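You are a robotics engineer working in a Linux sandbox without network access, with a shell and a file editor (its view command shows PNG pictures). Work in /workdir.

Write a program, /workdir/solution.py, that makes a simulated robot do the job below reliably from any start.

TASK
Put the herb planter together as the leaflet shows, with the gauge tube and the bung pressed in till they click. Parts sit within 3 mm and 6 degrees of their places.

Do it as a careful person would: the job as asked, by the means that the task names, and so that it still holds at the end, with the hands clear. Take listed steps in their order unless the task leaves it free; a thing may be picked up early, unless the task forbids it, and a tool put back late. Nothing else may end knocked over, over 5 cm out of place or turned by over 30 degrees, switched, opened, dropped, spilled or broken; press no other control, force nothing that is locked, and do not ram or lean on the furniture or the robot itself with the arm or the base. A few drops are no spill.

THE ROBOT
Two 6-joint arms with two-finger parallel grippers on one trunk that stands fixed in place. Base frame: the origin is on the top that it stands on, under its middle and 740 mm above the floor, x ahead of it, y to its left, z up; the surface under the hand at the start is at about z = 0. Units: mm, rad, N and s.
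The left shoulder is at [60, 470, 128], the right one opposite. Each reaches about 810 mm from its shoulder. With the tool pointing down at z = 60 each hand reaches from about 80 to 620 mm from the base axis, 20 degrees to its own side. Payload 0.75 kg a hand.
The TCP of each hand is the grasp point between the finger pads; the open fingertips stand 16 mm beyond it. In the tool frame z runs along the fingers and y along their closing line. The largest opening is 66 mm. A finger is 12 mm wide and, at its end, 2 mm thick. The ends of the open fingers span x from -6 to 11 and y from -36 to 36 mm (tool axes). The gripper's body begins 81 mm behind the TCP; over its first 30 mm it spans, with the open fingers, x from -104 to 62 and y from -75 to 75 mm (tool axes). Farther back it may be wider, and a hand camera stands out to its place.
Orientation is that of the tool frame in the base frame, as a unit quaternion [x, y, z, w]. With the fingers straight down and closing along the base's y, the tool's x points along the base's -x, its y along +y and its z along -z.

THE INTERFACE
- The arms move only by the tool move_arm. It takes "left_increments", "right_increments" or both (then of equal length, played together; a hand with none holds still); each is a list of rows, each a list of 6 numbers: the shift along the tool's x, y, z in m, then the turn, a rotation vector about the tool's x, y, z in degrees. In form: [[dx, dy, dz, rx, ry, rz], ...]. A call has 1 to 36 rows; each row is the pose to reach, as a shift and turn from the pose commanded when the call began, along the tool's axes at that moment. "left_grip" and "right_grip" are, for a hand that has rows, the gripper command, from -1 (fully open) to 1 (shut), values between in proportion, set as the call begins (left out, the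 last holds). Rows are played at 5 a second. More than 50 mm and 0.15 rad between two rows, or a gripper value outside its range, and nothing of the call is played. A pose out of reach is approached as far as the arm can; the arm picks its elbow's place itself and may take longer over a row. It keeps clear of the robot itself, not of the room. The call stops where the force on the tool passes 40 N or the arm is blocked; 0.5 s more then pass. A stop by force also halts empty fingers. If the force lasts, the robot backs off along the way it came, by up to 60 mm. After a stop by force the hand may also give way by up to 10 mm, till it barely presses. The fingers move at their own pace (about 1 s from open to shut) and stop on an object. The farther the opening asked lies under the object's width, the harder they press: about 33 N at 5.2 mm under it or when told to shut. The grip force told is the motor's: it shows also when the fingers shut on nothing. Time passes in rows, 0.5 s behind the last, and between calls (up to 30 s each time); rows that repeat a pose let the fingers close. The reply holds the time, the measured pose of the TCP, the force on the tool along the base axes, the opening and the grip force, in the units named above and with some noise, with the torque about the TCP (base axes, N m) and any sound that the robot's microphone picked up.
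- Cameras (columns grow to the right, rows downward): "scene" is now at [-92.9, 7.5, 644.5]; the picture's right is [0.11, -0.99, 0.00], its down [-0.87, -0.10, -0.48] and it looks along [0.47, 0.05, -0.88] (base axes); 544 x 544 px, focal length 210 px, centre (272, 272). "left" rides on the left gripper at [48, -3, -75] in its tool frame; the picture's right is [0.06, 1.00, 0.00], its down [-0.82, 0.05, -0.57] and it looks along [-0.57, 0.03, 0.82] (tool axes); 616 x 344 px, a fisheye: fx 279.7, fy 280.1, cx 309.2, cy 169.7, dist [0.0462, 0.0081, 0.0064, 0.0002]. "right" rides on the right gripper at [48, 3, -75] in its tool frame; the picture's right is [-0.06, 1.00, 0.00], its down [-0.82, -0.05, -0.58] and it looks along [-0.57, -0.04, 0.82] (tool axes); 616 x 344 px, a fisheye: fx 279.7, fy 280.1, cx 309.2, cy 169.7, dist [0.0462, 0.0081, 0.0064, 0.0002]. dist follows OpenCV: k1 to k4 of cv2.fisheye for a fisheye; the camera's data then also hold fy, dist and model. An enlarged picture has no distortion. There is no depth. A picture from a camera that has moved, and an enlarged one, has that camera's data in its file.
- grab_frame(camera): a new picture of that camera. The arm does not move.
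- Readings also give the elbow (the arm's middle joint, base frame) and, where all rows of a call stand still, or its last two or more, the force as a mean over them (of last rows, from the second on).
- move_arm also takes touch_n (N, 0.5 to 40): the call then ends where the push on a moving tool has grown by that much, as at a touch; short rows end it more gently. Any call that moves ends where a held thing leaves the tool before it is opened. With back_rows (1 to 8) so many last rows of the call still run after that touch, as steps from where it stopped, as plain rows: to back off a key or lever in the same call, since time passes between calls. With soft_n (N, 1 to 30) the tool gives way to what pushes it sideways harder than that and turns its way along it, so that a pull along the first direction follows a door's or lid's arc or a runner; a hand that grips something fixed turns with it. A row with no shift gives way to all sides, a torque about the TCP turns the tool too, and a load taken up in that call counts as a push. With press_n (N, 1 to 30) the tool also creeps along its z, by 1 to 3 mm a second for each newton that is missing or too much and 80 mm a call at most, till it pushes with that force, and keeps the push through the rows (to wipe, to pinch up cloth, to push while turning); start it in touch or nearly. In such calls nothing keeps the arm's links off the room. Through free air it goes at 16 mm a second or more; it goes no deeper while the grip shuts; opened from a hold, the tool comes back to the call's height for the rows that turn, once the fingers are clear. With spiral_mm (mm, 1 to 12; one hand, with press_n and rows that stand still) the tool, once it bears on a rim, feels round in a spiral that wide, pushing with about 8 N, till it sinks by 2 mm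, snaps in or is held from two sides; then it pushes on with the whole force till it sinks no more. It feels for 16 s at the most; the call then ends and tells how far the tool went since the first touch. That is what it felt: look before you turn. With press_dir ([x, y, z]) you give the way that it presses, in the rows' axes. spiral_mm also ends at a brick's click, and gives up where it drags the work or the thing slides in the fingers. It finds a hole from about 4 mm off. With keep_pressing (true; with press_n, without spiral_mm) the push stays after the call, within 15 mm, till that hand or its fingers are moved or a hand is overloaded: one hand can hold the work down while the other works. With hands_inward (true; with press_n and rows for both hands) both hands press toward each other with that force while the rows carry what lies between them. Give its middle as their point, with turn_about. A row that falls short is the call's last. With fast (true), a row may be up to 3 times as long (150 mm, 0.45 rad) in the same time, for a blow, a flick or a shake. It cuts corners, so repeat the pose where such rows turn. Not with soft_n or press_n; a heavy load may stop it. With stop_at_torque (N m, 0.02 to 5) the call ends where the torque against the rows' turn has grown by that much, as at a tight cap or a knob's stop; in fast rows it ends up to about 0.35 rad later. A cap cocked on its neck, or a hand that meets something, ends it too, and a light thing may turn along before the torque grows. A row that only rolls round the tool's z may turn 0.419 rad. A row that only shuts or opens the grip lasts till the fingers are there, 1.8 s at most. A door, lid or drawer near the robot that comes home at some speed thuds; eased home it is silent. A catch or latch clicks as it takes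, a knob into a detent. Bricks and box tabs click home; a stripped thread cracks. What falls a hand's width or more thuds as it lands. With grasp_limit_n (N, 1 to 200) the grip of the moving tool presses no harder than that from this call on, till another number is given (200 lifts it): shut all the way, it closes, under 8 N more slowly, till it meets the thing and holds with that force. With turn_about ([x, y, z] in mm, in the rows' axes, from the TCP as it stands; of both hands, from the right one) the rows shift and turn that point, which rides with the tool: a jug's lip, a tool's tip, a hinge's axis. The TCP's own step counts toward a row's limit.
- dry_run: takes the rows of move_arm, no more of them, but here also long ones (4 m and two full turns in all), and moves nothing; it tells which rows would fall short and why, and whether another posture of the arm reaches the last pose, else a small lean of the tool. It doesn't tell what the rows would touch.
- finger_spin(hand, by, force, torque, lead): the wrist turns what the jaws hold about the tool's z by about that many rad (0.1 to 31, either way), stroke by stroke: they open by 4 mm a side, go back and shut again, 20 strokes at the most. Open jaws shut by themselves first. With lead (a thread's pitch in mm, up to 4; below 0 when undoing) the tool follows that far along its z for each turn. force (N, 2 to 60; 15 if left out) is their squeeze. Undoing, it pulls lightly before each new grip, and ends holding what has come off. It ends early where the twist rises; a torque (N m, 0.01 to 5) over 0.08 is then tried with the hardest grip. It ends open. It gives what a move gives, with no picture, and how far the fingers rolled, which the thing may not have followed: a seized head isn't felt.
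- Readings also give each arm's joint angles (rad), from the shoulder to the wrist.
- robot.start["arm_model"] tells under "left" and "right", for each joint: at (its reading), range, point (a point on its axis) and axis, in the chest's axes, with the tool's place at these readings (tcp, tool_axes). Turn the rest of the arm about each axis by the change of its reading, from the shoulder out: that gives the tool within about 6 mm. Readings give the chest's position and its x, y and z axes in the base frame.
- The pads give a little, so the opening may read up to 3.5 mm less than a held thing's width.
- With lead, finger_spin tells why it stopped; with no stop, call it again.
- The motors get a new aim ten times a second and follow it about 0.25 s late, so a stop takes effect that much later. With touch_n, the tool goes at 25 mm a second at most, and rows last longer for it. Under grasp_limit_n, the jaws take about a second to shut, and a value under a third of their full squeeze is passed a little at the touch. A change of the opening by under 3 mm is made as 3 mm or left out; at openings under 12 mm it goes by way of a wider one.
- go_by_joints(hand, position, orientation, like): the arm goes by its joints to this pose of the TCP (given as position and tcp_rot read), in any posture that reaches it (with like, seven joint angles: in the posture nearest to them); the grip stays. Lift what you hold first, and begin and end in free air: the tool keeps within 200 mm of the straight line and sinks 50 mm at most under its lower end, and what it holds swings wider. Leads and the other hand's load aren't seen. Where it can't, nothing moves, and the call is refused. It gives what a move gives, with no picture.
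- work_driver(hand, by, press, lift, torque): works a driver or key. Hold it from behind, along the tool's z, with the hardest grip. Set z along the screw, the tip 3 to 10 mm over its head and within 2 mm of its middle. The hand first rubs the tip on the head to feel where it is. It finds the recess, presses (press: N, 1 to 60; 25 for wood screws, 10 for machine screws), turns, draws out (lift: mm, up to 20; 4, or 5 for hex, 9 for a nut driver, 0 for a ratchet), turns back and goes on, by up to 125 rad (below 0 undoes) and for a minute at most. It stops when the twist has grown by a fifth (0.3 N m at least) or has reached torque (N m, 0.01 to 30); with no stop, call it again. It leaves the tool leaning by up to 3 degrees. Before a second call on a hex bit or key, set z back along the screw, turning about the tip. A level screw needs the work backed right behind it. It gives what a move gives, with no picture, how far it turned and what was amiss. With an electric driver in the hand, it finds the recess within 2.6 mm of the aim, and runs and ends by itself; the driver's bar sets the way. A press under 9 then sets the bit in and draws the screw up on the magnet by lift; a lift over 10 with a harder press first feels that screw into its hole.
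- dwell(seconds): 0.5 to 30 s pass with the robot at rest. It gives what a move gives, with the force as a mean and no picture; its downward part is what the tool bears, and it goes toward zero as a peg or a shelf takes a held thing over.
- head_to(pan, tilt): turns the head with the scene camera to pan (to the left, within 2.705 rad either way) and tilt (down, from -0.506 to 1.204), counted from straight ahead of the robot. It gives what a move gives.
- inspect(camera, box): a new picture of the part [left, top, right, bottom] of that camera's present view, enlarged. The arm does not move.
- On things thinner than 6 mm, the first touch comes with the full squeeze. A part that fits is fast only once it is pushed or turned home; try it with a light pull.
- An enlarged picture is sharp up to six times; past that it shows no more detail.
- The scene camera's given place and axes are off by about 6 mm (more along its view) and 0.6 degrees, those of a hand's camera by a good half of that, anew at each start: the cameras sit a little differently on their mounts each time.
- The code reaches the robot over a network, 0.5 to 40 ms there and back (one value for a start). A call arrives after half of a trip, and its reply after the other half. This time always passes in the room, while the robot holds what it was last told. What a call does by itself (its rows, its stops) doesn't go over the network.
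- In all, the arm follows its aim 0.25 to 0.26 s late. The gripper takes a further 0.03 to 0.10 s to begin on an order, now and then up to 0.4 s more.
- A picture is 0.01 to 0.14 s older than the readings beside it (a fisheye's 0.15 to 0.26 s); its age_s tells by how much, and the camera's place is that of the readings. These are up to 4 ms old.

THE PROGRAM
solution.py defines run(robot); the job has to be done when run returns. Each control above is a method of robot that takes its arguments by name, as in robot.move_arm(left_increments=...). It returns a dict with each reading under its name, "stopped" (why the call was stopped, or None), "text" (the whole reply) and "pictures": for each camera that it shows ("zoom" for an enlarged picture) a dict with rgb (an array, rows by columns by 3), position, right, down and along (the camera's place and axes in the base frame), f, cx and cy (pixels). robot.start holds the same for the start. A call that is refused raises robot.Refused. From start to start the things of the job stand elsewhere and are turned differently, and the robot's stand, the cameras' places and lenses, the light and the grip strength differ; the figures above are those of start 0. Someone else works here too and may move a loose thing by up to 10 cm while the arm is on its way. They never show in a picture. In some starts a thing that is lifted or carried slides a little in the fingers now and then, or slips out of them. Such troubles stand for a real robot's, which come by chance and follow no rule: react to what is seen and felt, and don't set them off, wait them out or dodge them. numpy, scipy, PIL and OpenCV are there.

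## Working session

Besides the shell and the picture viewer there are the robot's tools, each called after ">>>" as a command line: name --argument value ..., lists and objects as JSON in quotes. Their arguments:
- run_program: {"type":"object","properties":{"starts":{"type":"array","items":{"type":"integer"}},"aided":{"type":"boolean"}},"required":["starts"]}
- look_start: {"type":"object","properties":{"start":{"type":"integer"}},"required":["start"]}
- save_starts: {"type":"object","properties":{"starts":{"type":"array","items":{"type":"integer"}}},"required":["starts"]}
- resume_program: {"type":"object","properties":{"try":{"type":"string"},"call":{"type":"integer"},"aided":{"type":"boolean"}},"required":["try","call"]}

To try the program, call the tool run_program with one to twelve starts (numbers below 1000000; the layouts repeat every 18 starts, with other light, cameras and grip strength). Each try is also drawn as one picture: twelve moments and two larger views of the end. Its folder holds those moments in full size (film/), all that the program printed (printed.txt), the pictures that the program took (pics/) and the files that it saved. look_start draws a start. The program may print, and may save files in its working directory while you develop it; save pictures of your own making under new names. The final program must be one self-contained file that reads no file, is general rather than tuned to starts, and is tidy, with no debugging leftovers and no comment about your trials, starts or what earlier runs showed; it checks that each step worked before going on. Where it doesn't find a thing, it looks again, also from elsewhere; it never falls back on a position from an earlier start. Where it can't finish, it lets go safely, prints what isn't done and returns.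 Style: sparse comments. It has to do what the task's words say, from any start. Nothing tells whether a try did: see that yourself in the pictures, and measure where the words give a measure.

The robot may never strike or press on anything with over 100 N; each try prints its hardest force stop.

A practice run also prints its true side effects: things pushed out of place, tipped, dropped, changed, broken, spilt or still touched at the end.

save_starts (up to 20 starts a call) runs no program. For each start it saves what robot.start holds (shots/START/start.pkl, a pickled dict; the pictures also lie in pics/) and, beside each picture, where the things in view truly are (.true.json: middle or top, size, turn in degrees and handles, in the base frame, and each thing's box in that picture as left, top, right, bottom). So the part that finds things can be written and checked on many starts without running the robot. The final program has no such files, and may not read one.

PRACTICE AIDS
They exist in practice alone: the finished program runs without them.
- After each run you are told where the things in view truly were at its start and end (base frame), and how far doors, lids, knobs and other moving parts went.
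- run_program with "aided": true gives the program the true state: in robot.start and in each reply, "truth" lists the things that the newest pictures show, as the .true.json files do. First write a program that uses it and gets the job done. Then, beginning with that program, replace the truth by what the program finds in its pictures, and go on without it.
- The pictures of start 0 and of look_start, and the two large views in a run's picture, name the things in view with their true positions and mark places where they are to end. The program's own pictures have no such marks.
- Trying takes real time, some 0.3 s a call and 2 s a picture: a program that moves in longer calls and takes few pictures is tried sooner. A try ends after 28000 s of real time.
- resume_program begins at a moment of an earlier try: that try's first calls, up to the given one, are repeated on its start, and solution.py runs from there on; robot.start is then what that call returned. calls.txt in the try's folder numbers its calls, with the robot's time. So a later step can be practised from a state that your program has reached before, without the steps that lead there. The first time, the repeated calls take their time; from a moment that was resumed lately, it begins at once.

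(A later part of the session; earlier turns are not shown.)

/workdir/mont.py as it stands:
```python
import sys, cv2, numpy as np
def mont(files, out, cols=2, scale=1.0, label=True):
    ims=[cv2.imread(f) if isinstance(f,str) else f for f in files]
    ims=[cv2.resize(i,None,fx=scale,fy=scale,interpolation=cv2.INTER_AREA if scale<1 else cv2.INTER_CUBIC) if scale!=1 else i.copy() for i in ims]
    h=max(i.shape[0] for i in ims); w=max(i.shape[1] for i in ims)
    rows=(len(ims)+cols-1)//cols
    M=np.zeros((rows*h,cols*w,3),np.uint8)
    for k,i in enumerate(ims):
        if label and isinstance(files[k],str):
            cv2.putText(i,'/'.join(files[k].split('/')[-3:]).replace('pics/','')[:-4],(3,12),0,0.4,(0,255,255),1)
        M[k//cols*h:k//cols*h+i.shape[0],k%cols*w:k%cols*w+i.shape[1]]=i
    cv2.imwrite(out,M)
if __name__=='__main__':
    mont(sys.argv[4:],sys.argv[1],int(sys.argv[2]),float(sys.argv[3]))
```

View /workdir/tmp/a.png

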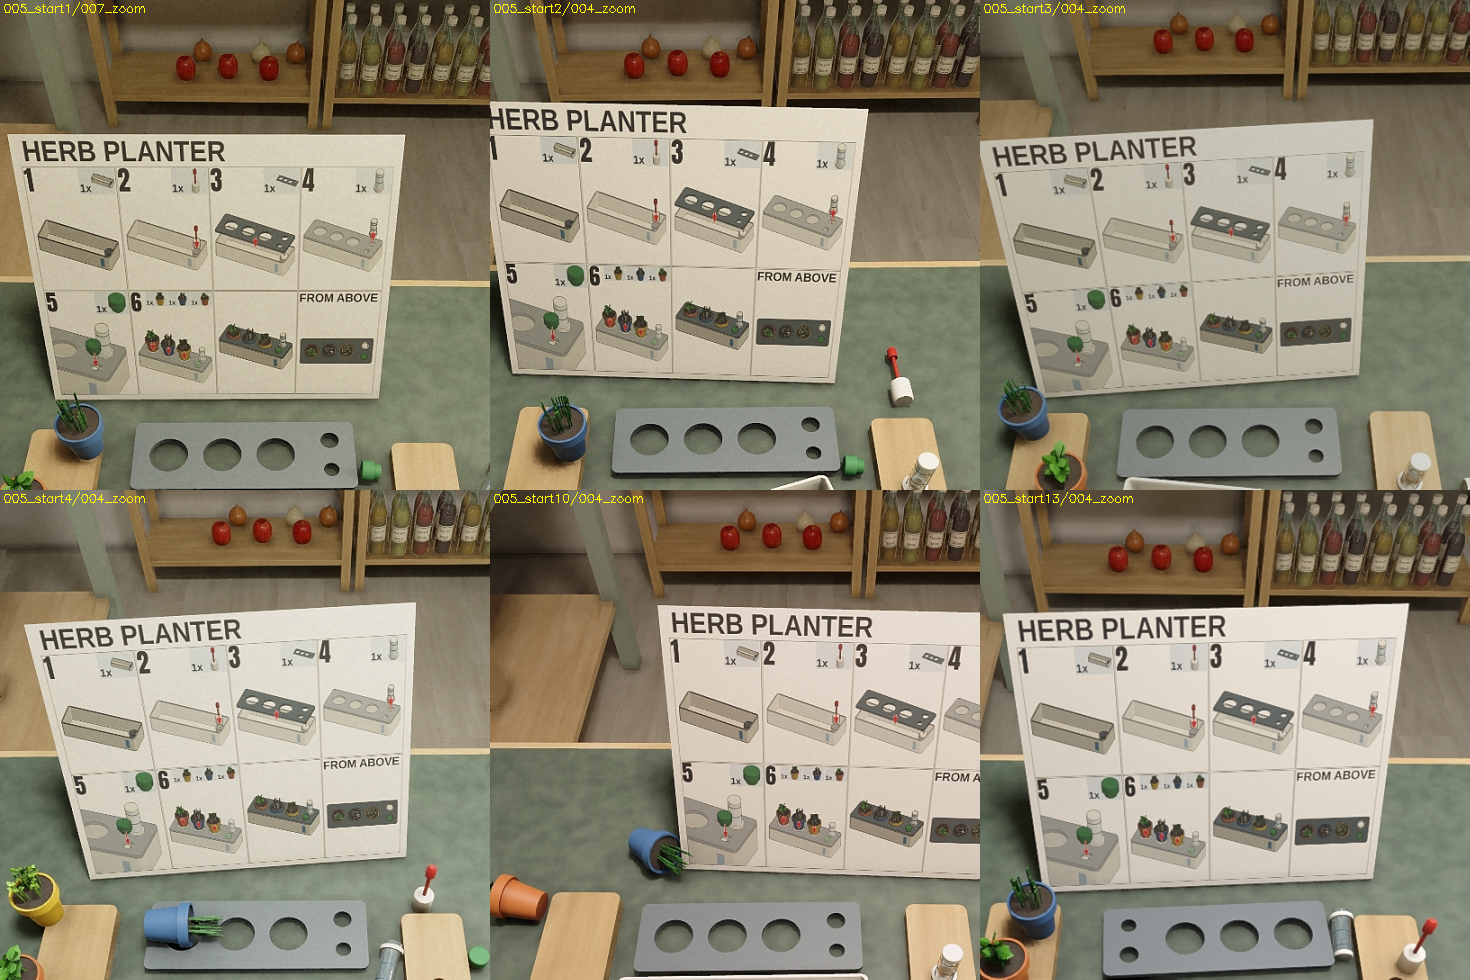

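View /workdir/tmp/b.png

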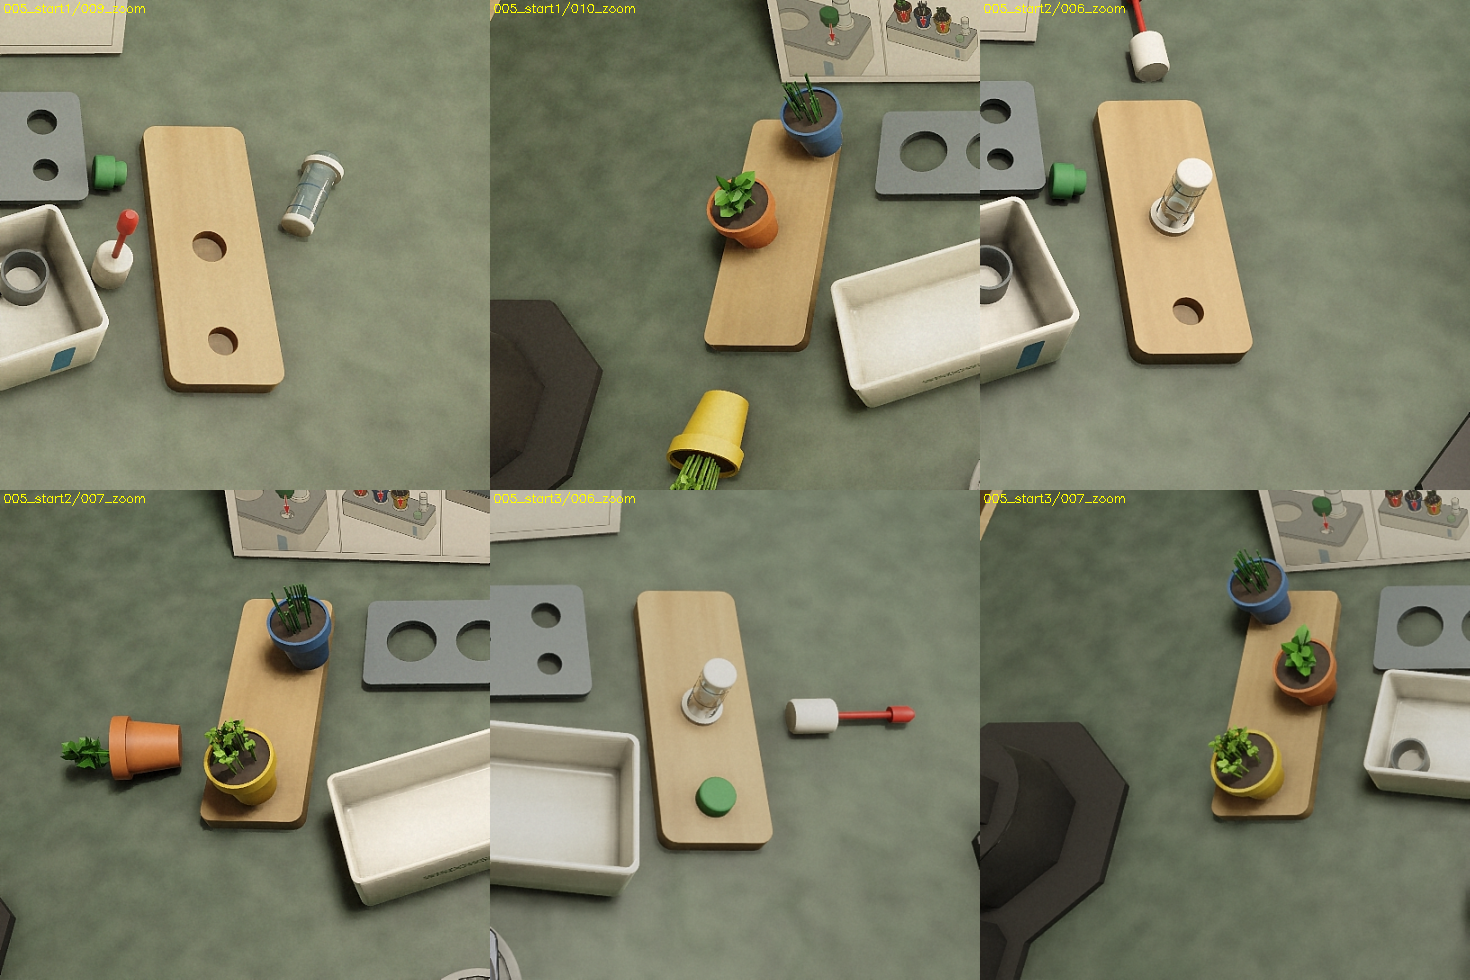

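```bash
cd /workdir; mkdir -p dev; cat > dev/base0.py <<'EOF'
import numpy as np, pickle, cv2
from scipy.spatial.transform import Rotation as Rot
def unit(v):
    v=np.asarray(v,float); return v/np.linalg.norm(v)
def pose(R,p):
    T=np.eye(4); T[:3,:3]=R; T[:3,3]=p; return T
def rv(v): return Rot.from_rotvec(v).as_matrix()
def tool_R(yaw=0,pitch=0,roll=0):
    return rv([0,0,np.radians(yaw)])@rv([0,-np.radians(pitch),0])@rv([np.radians(roll),0,0])@np.diag([-1.,1,-1])
def read(r,h): return pose(Rot.from_quat(r[h+'_tcp_rot']).as_matrix(),r[h+'_position'])
def notes(r): return [l for l in r['text'].split('\n') if not l.startswith(('left_','right_','chest','head','clock')) and 'allow a turn' not in l]
class Arm:
    def __init__(s,robot,h):
        s.robot=robot; s.h=h; s.r=robot.start; s.cmd=read(s.r,h)
    @property
    def T(s): return read(s.r,s.h)
    def go(s,*Ts,step=40,ang=0.13,grip=None,hold=0,**kw):
        path=[]; A=s.cmd
        for B in Ts:
            w=Rot.from_matrix(A[:3,:3].T@B[:3,:3]).as_rotvec()
            n=max(1,int(np.ceil(max(np.linalg.norm(B[:3,3]-A[:3,3])/step,np.linalg.norm(w)/ang))))
            for i in range(1,n+1): path.append(pose(A[:3,:3]@rv(w*i/n),A[:3,3]+(B[:3,3]-A[:3,3])*i/n))
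            A=B
        path+=[A]*hold
        while path:
            part,path=path[:36],path[36:]
            rows=[]
            for P in part:
                D=np.linalg.inv(s.cmd)@P
                rows.append([*(D[:3,3]/1000),*Rot.from_matrix(D[:3,:3]).as_rotvec(degrees=True)])
            a={s.h+'_increments':[[float(x) for x in r] for r in rows]}
            if grip is not None: a[s.h+'_grip']=grip
            s.r=s.robot.move_arm(**a,**kw); s.cmd=part[-1]
            if notes(s.r): print(notes(s.r))
            if 'out of reach' in s.r['text'] or s.r['stopped']:
                s.cmd=s.T; break
        return s.r
    def err(s):
        return np.round(np.r_[s.T[:3,3]-s.cmd[:3,3],Rot.from_matrix(s.T[:3,:3]@s.cmd[:3,:3].T).as_rotvec(degrees=True)],1)
def box(pic, pts, m=3, least=0):
    P=np.array(pts,float)-pic['position']
    u=pic['cx']+pic['f']*(P@pic['right'])/(P@pic['along']); v=pic['cy']+pic['f']*(P@pic['down'])/(P@pic['along'])
    c=np.array([u.min()+u.max(),v.min()+v.max()])/2; h=max(max(np.ptp(u),np.ptp(v))/2+m,least)
    return [int(c[0]-h),int(c[1]-h),int(c[0]+h),int(c[1]+h)]
def park(a):
    sg=1 if a.h=='left' else -1
    p=a.cmd[:3,3]
    a.go(pose(tool_R(0,10),[p[0]-20,p[1]+sg*30,max(p[2],250)]),pose(tool_R(0,10),[300,sg*480,300]))
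EOF
cat > dev/t1.py <<'EOF'
def run(robot):
    L,R=Arm(robot,'left'),Arm(robot,'right')
    park(L); park(R)
    out=[]
    robot.head_to(pan=0,tilt=1.05)
    r=robot.grab_frame(camera='scene'); pic=r['pictures']['scene']; out.append(('scene',r))
    T={t['name']:np.array(t['centre']) for t in r['truth']}
    for n in ['planter tank','planter deck']:
        for dy in (-70,70):
            out.append((n,robot.inspect(camera='scene',box=box(pic,[T[n]+[0,dy,0]],least=32))))
    for n in ['level float','gauge tube','filler bung','basil seedling']:
        out.append((n,robot.inspect(camera='scene',box=box(pic,[T[n]],least=22))))
    rng=np.random.default_rng(0)
    c=(T['planter tank']+T['planter deck'])/2
    for a,sg in ((R,-1),(L,1)):
        a.go(pose(tool_R(0,0),[250,sg*250,260]))
        for k in range(14):
            yaw=-sg*rng.uniform(10,130); pit=rng.uniform(-20,15); roll=rng.uniform(-15,15)
            Rm=tool_R(yaw,pit,roll)
            p=np.array([c[0]+rng.uniform(-40,10),c[1]+sg*rng.uniform(20,130),rng.uniform(120,190)])
            r=a.go(pose(Rm,p),hold=1)
            g=robot.grab_frame(camera=a.h)
            out.append((a.h,r,g,a.cmd))
            print(a.h,a.err(),r[a.h+'_contact_force'],r[a.h+'_joint angles'])
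            if k in (0,5): out.append(('hand',robot.inspect(camera='scene',box=box(pic,[p+[0,0,50]],least=70))))
        a.go(pose(tool_R(0,0),[250,sg*250,260]))
        park(a)
    pickle.dump(out,open('data.pkl','wb'))
EOF
cat dev/base0.py dev/t1.py > solution.py
```

```text
(no output)
```

>>> run_program --starts '[9]' --aided true

```text
start 9: the program ran to its end; ended at 86 s after 78 calls; force stops 0; side effects: none; picture: runs/006_start9/film.png
truly, at the start (base frame, mm): planter tank middle [217.0, -29.0, 30.0], turned -89.0 degrees; planter deck middle [377.0, -31.0, 7.0], turned -89.0 degrees; basil seedling middle [321.0, 156.0, 62.0], turned -20.0 degrees; chive seedling middle [407.0, 312.0, 27.0], turned 71.0 degrees; cress seedling middle [226.0, 171.0, 62.0], turned 53.0 degrees; level float middle [363.0, -157.0, 16.0], turned 3.0 degrees; gauge tube middle [198.0, -180.0, 13.0], turned 91.0 degrees; filler bung middle [215.0, -245.0, 21.0], turned -90.0 degrees; seedling board middle [283.0, 190.0, 9.0], turned -102.0 degrees; gauge board middle [285.0, -245.0, 9.0], turned -90.0 degrees; planter leaflet middle [562.0, 48.0, 133.0], turned -89.0 degrees
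truly, at the end (base frame, mm): planter tank middle [217.0, -29.0, 30.0], turned -89.0 degrees; planter deck middle [377.0, -31.0, 7.0], turned -89.0 degrees; basil seedling middle [321.0, 156.0, 62.0], turned -20.0 degrees; chive seedling middle [407.0, 312.0, 27.0], turned 71.0 degrees; cress seedling middle [226.0, 171.0, 62.0], turned 53.0 degrees; level float middle [363.0, -157.0, 16.0], turned 3.0 degrees; gauge tube middle [198.0, -180.0, 13.0], turned 91.0 degrees; filler bung middle [215.0, -245.0, 21.0], turned -90.0 degrees; gauge board middle [285.0, -245.0, 9.0], turned -90.0 degrees; seedling board middle [283.0, 190.0, 9.0], turned -102.0 degrees

right [-0.3 -2.3  1.6  0.1 -0.5 -0.2] [-7.1, -8.0, -3.5] [0.878, 0.382, 0.0, 1.272, 0.15, 1.719, -0.562]
right [ 1.5  0.4 -4.  -0.6  0.7  0. ] [5.2, 9.8, 1.0] [1.096, 0.281, 0.0, 1.515, -0.22, 1.367, -0.487]
right [ 0.5  1.2 -3.  -0.5  0.1  0.2] [5.9, 7.3, 1.2] [0.901, 0.155, 0.0, 1.702, 0.293, 1.19, -0.414]
right [-0.3 -1.5  1.6  0.3 -0.  -0.5] [-5.5, -9.7, -3.9] [1.065, 0.447, 0.0, 1.157, -0.101, 1.649, -0.353]
right [-0.3  1.3 -3.1 -0.5  0.3  0.3] [4.2, 8.0, 0.4] [0.984, 0.021, 0.0, 1.925, 0.037, 0.988, 0.599]
right [-0.7 -2.3  1.3  0.3 -0.2 -0.4] [-5.9, -11.4, -3.0] [1.025, 0.559, 0.0, 1.119, 0.012, 1.716, 0.148]
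right [  1.   -0.8 -10.9  -1.1   0.7  -0.4] [1.2, 1.6, -4.1] [1.122, 0.515, 0.0, 1.105, -0.192, 1.789, 0.065]
right [ 0.3 -0.4 -4.2 -0.7  0.2 -0.1] [4.4, 9.4, 1.8] [1.134, 0.065, 0.0, 1.669, -0.187, 1.267, 0.59]
right [-0.5  0.2 -4.6 -0.6  0.1  0.1] [2.6, 5.5, -0.1] [1.009, 0.045, 0.0, 1.676, 0.017, 1.197, -0.094]
right [ 0.1 -1.5  2.1  0.3 -0.  -0.5] [-4.8, -9.0, -4.3] [1.021, 0.326, 0.0, 1.306, -0.003, 1.656, -1.127]
left [ 1.7  0.1  1.6  0.1 -0.1  0.3] [-4.2, 10.9, -3.9] [1.133, 0.564, 0.0, 0.939, -0.122, 1.553, 0.098]
left [ 0.5 -0.3 -3.5  0.5  0.3  0.1] [-3.3, 2.9, -3.6] [0.864, 0.412, 0.0, 1.185, 0.302, 1.723, -1.264]
left [-0.3  1.1  1.7 -0.1 -0.2 -0.1] [-2.9, 8.6, -2.1] [1.19, 0.422, 0.0, 1.314, -0.323, 1.36, 0.789]
left [-0.7  0.8  0.6  0.2 -0.2  0.4] [-5.5, 8.7, -2.5] [0.995, 0.407, 0.0, 1.166, 0.237, 1.524, -0.873]
left [ 1.7 -1.1  5.  -0.9 -0.3 -0.1] [-0.4, 1.3, 1.3] [1.159, 0.321, 0.0, 1.484, -0.115, 1.311, 0.929]
left [ 0.6 -1.  -5.1  0.7  0.2  0.2] [3.1, -9.1, 0.4] [1.189, 0.255, 0.0, 1.618, -0.227, 1.199, -0.501]
left [-0.9 -0.2  0.9  0.1 -0.2 -0.4] [-4.2, 11.1, -2.6] [1.194, 0.667, 0.0, 0.892, -0.215, 1.733, 0.262]
left [-0.  -0.6 -6.8  0.9  0.1  0.1] [-1.2, 2.9, -3.6] [1.121, 0.634, 0.0, 0.909, -0.051, 1.899, -0.901]
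left [ 0.4 -0.5 -6.3  0.8  0.4 -0.2] [5.5, -10.5, 1.7] [1.031, 0.387, 0.0, 1.274, 0.066, 1.583, -0.843]
left [ 0.2 -0.9 -5.1  0.9  0.4  0.2] [3.5, -10.2, 0.1] [1.096, 0.375, 0.0, 1.405, -0.126, 1.415, -1.065]
left [-0.6 -1.2 -7.4  1.1  0.4 -0.2] [5.0, -7.3, -0.1] [0.974, 0.361, 0.0, 1.295, 0.251, 1.321, -0.122]
left [ 1.8  2.2  1.3  0.1 -0.2  0.2] [-6.1, 9.1, -2.3] [1.0, 0.463, 0.0, 1.127, 0.239, 1.48, 0.808]
left [ 0.9 -0.7 -7.2  1.   0.1  0.4] [3.7, -12.5, 1.6] [1.278, 0.468, 0.0, 1.229, -0.335, 1.492, -0.86]
left [-0.5 -0.9 -7.   1.   0.  -0.1] [3.5, -10.2, 2.0] [1.19, 0.332, 0.0, 1.33, -0.155, 1.255, 0.037]
```

```bash
cd /workdir; P=runs/006_start9/pics; ls $P/*.png | tr '\n' ' ' | sed 's#runs/006_start9/pics/##g'; python3 mont.py tmp/a.png 4 0.8 $(ls $P/*zoom.png | head -8);  python3 mont.py tmp/b.png 2 1 $(ls $P/*zoom.png | tail -4); python3 mont.py tmp/c.png 2 1 $(ls $P/*right.png | head -7| tail -6)
```

```text
000_left.png 000_right.png 000_scene.png 005_scene.png 006_zoom.png 007_zoom.png 008_zoom.png 009_zoom.png 010_zoom.png 011_zoom.png 012_zoom.png 013_zoom.png 017_right.png 018_zoom.png 020_right.png 022_right.png 025_right.png 027_right.png 029_right.png 030_zoom.png 033_right.png 035_right.png 037_right.png 040_right.png 042_right.png 044_right.png 046_right.png 049_right.png 055_left.png 056_zoom.png 059_left.png 061_left.png 064_left.png 066_left.png 069_left.png 070_zoom.png 072_left.png 074_left.png 077_left.png 079_left.png 081_left.png 084_left.png 086_left.png 089_left.png 
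```

View /workdir/tmp/a.png

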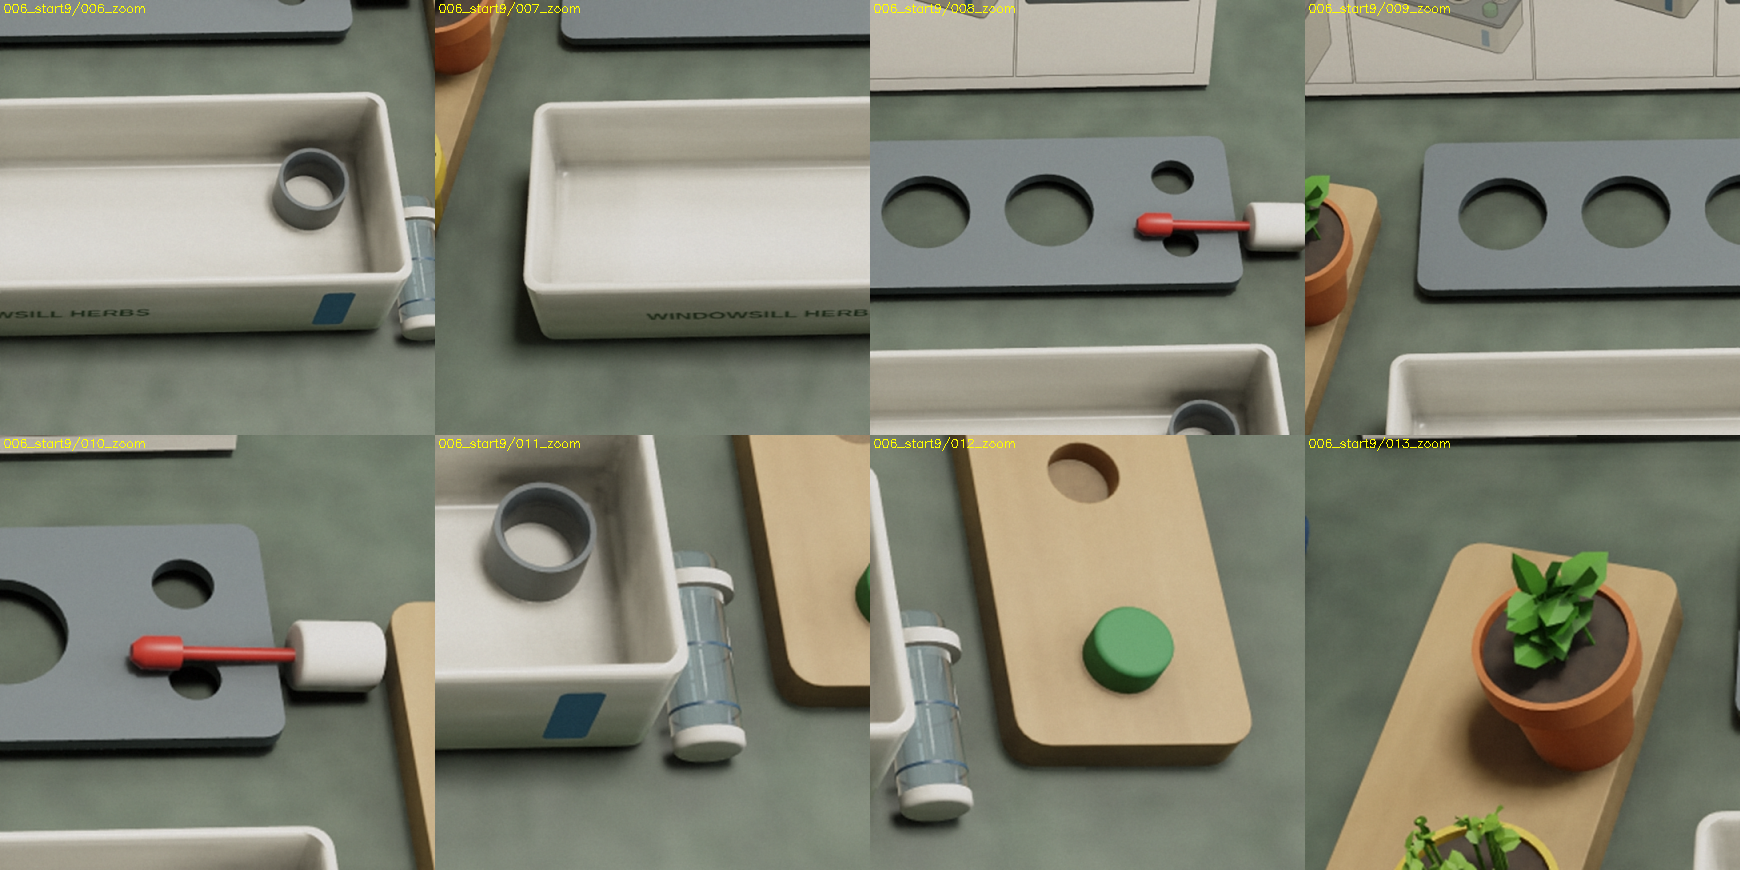

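View /workdir/tmp/b.png

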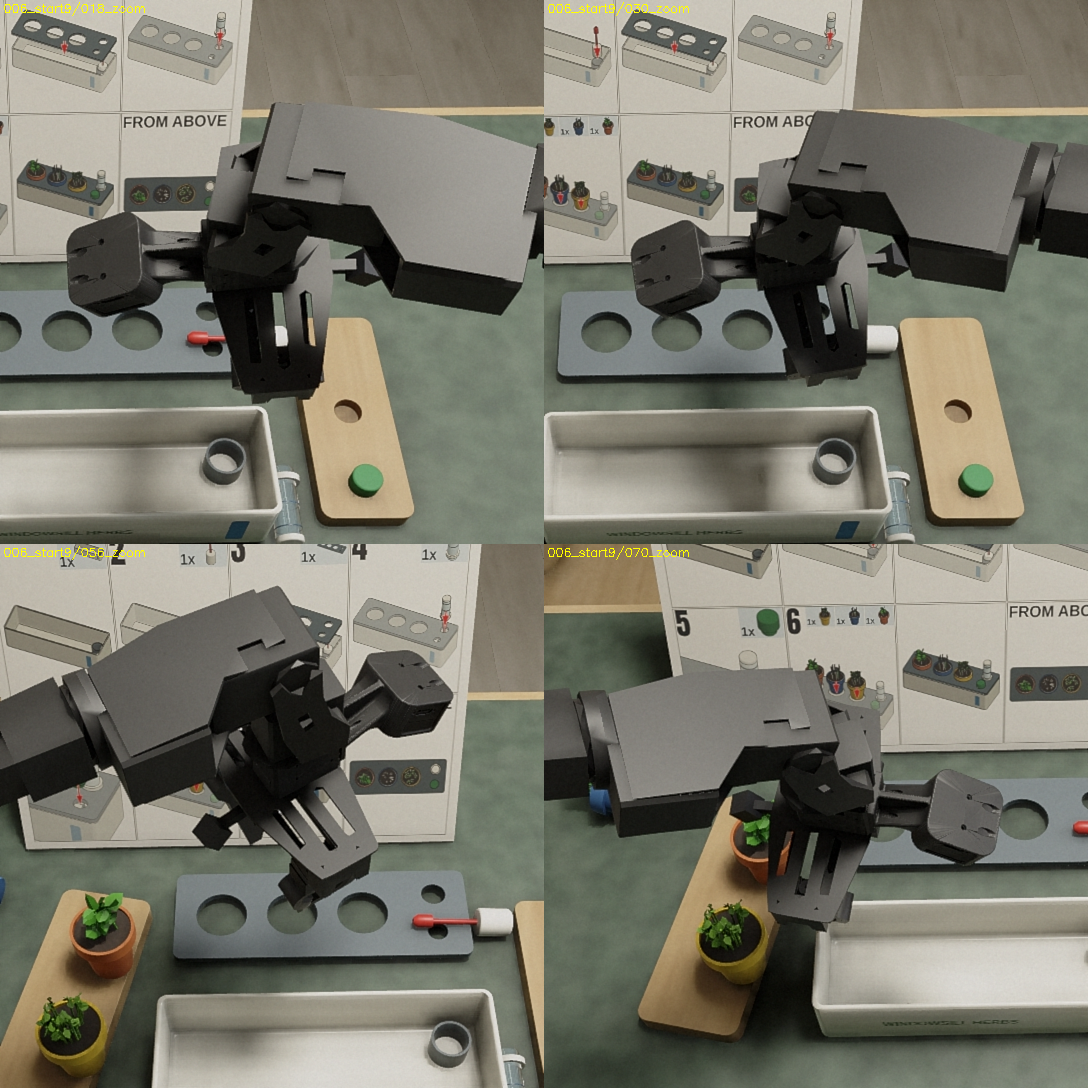

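View /workdir/tmp/c.png

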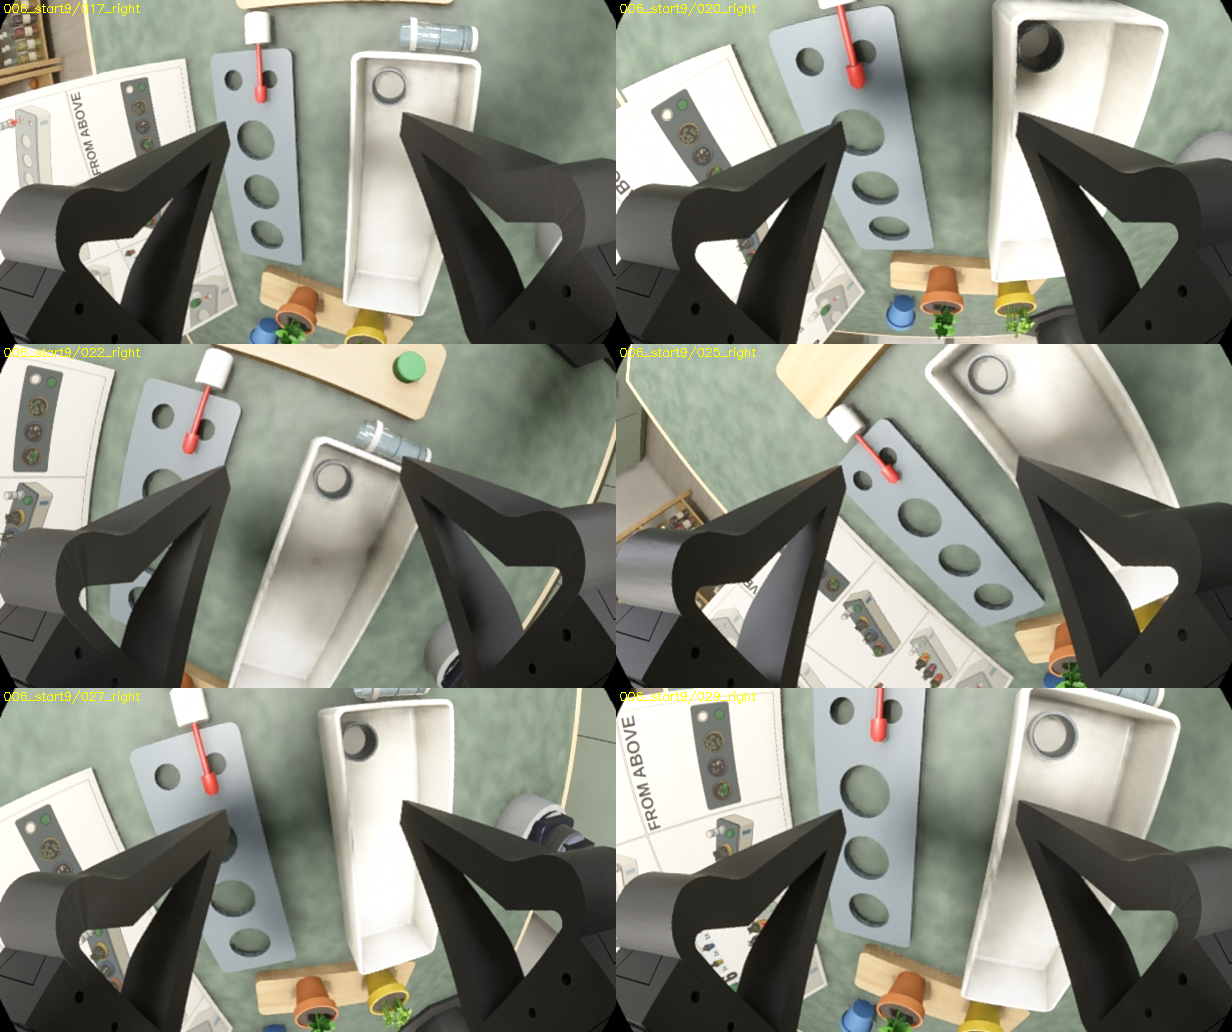

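```bash
cd /workdir; cat > dev/cam0.py <<'EOF'
import numpy as np, cv2, pickle
from scipy.spatial.transform import Rotation as Rot
def campose(p):
    R=np.c_[p['right'],p['down'],p['along']]; U,_,V=np.linalg.svd(R); T=np.eye(4); T[:3,:3]=U@V; T[:3,3]=p['position']; return T
def projc(p,X):
    if p.get('model')=='fisheye':
        r=np.hypot(X[...,0],X[...,1])+1e-9; th=np.arctan2(r,X[...,2]); k=p['dist']; t2=th*th
        s=th*(1+t2*(k[0]+t2*(k[1]+t2*(k[2]+t2*k[3]))))/r
    else: s=1/X[...,2]
    return np.stack([p['cx']+p['f']*s*X[...,0],p['cy']+p.get('fy',p['f'])*s*X[...,1]],-1)
def proj(p,X,T=None):
    T=campose(p) if T is None else T
    return projc(p,(X-T[:3,3])@T[:3,:3])
def rect(p,o,ex,ey,xr,yr,res=4,T=None,grid=10):
    xs=np.arange(xr[0],xr[1],1/res); ys=np.arange(yr[1],yr[0],-1/res)
    X=np.array(o,float)+xs[None,:,None]*np.array(ex)+ys[:,None,None]*np.array(ey)
    uv=proj(p,X,T).astype(np.float32)
    im=cv2.remap(p['rgb'][...,::-1],uv[...,0],uv[...,1],cv2.INTER_CUBIC)
    if grid:
        for x in range(int(np.ceil(xr[0]/grid))*grid,int(xr[1]),grid):
            for y in range(int(np.ceil(yr[0]/grid))*grid,int(yr[1]),grid):
                cv2.circle(im,(int((x-xr[0])*res),int((yr[1]-y)*res)),2 if x*y==0 else 1,(0,0,255),-1)
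            cv2.putText(im,str(x),(int((x-xr[0])*res)-8,10),0,0.3,(0,255,255))
        for y in range(int(np.ceil(yr[0]/grid))*grid,int(yr[1]),grid): cv2.putText(im,str(y),(0,int((yr[1]-y)*res)+3),0,0.3,(0,255,255))
    return im
EOF
python3 - <<'EOF'
import sys; sys.path[:0]=['dev','.']
from cam0 import *; from mont import mont
d=pickle.load(open('runs/006_start9/data.pkl','rb'))
Z=[x[1]['pictures']['zoom'] for x in d[1:9]]
a=np.radians(-89); ex=[np.cos(a),np.sin(a),0]; ey=[-np.sin(a),np.cos(a),0]
ims=[rect(Z[3],[377,-31,13],ex,ey,(-150,10),(-60,60)),rect(Z[2],[377,-31,13],ex,ey,(-10,150),(-60,60)),rect(Z[1],[217,-29,60],ex,ey,(-150,10),(-60,60)),rect(Z[0],[217,-29,60],ex,ey,(-10,150),(-60,60))]
mont(ims,'tmp/a.png',2)
print([ (z['f']) for z in Z])
EOF
```

```text
[1853.2, 1853.2, 1853.2, 1853.2, 2695.5, 2695.5, 2695.5, 2695.5]
```

View /workdir/tmp/a.png

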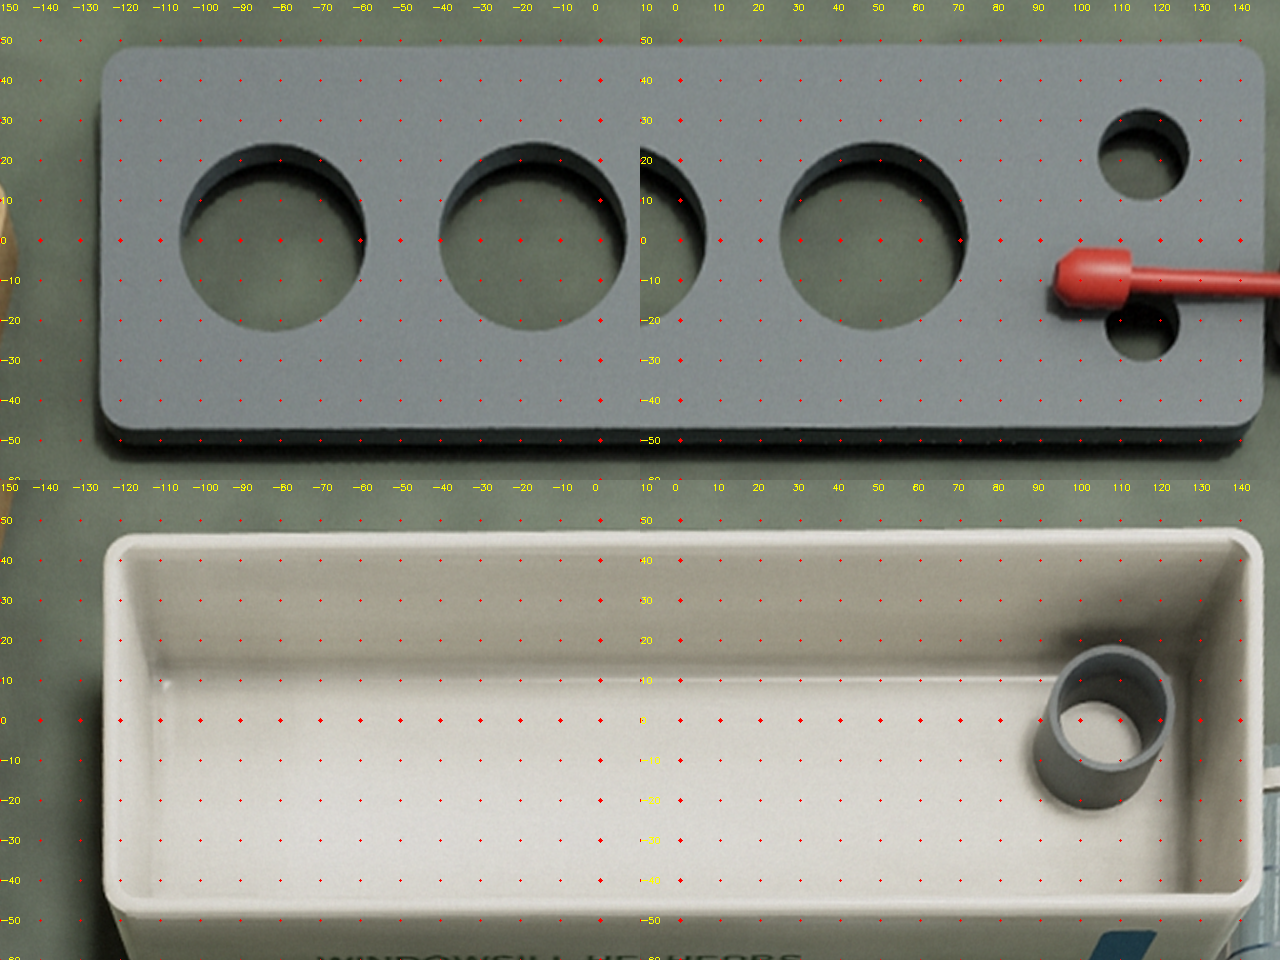

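```bash
cd /workdir; python3 - <<'EOF'
import sys; sys.path[:0]=['dev','.']
from cam0 import *; from mont import mont
ims=[];ims2=[]
for s in range(18):
    d=pickle.load(open(f'shots/{s}/start.pkl','rb'))
    p=d['pictures']['scene']
    im=rect(p,[0,0,10],[0,-1,0],[1,0,0],(-430,360),(-30,480),res=0.5,grid=0); cv2.putText(im,str(s),(3,15),0,0.5,(0,255,255),1); ims.append(im)
    ims2.append(cv2.resize(d['pictures']['right']['rgb'][:200,:,::-1],None,fx=0.64,fy=0.64,interpolation=cv2.INTER_AREA))
mont(ims,'tmp/a.png',4); mont(ims2,'tmp/b.png',4)
EOF
```

```text
(no output)
```

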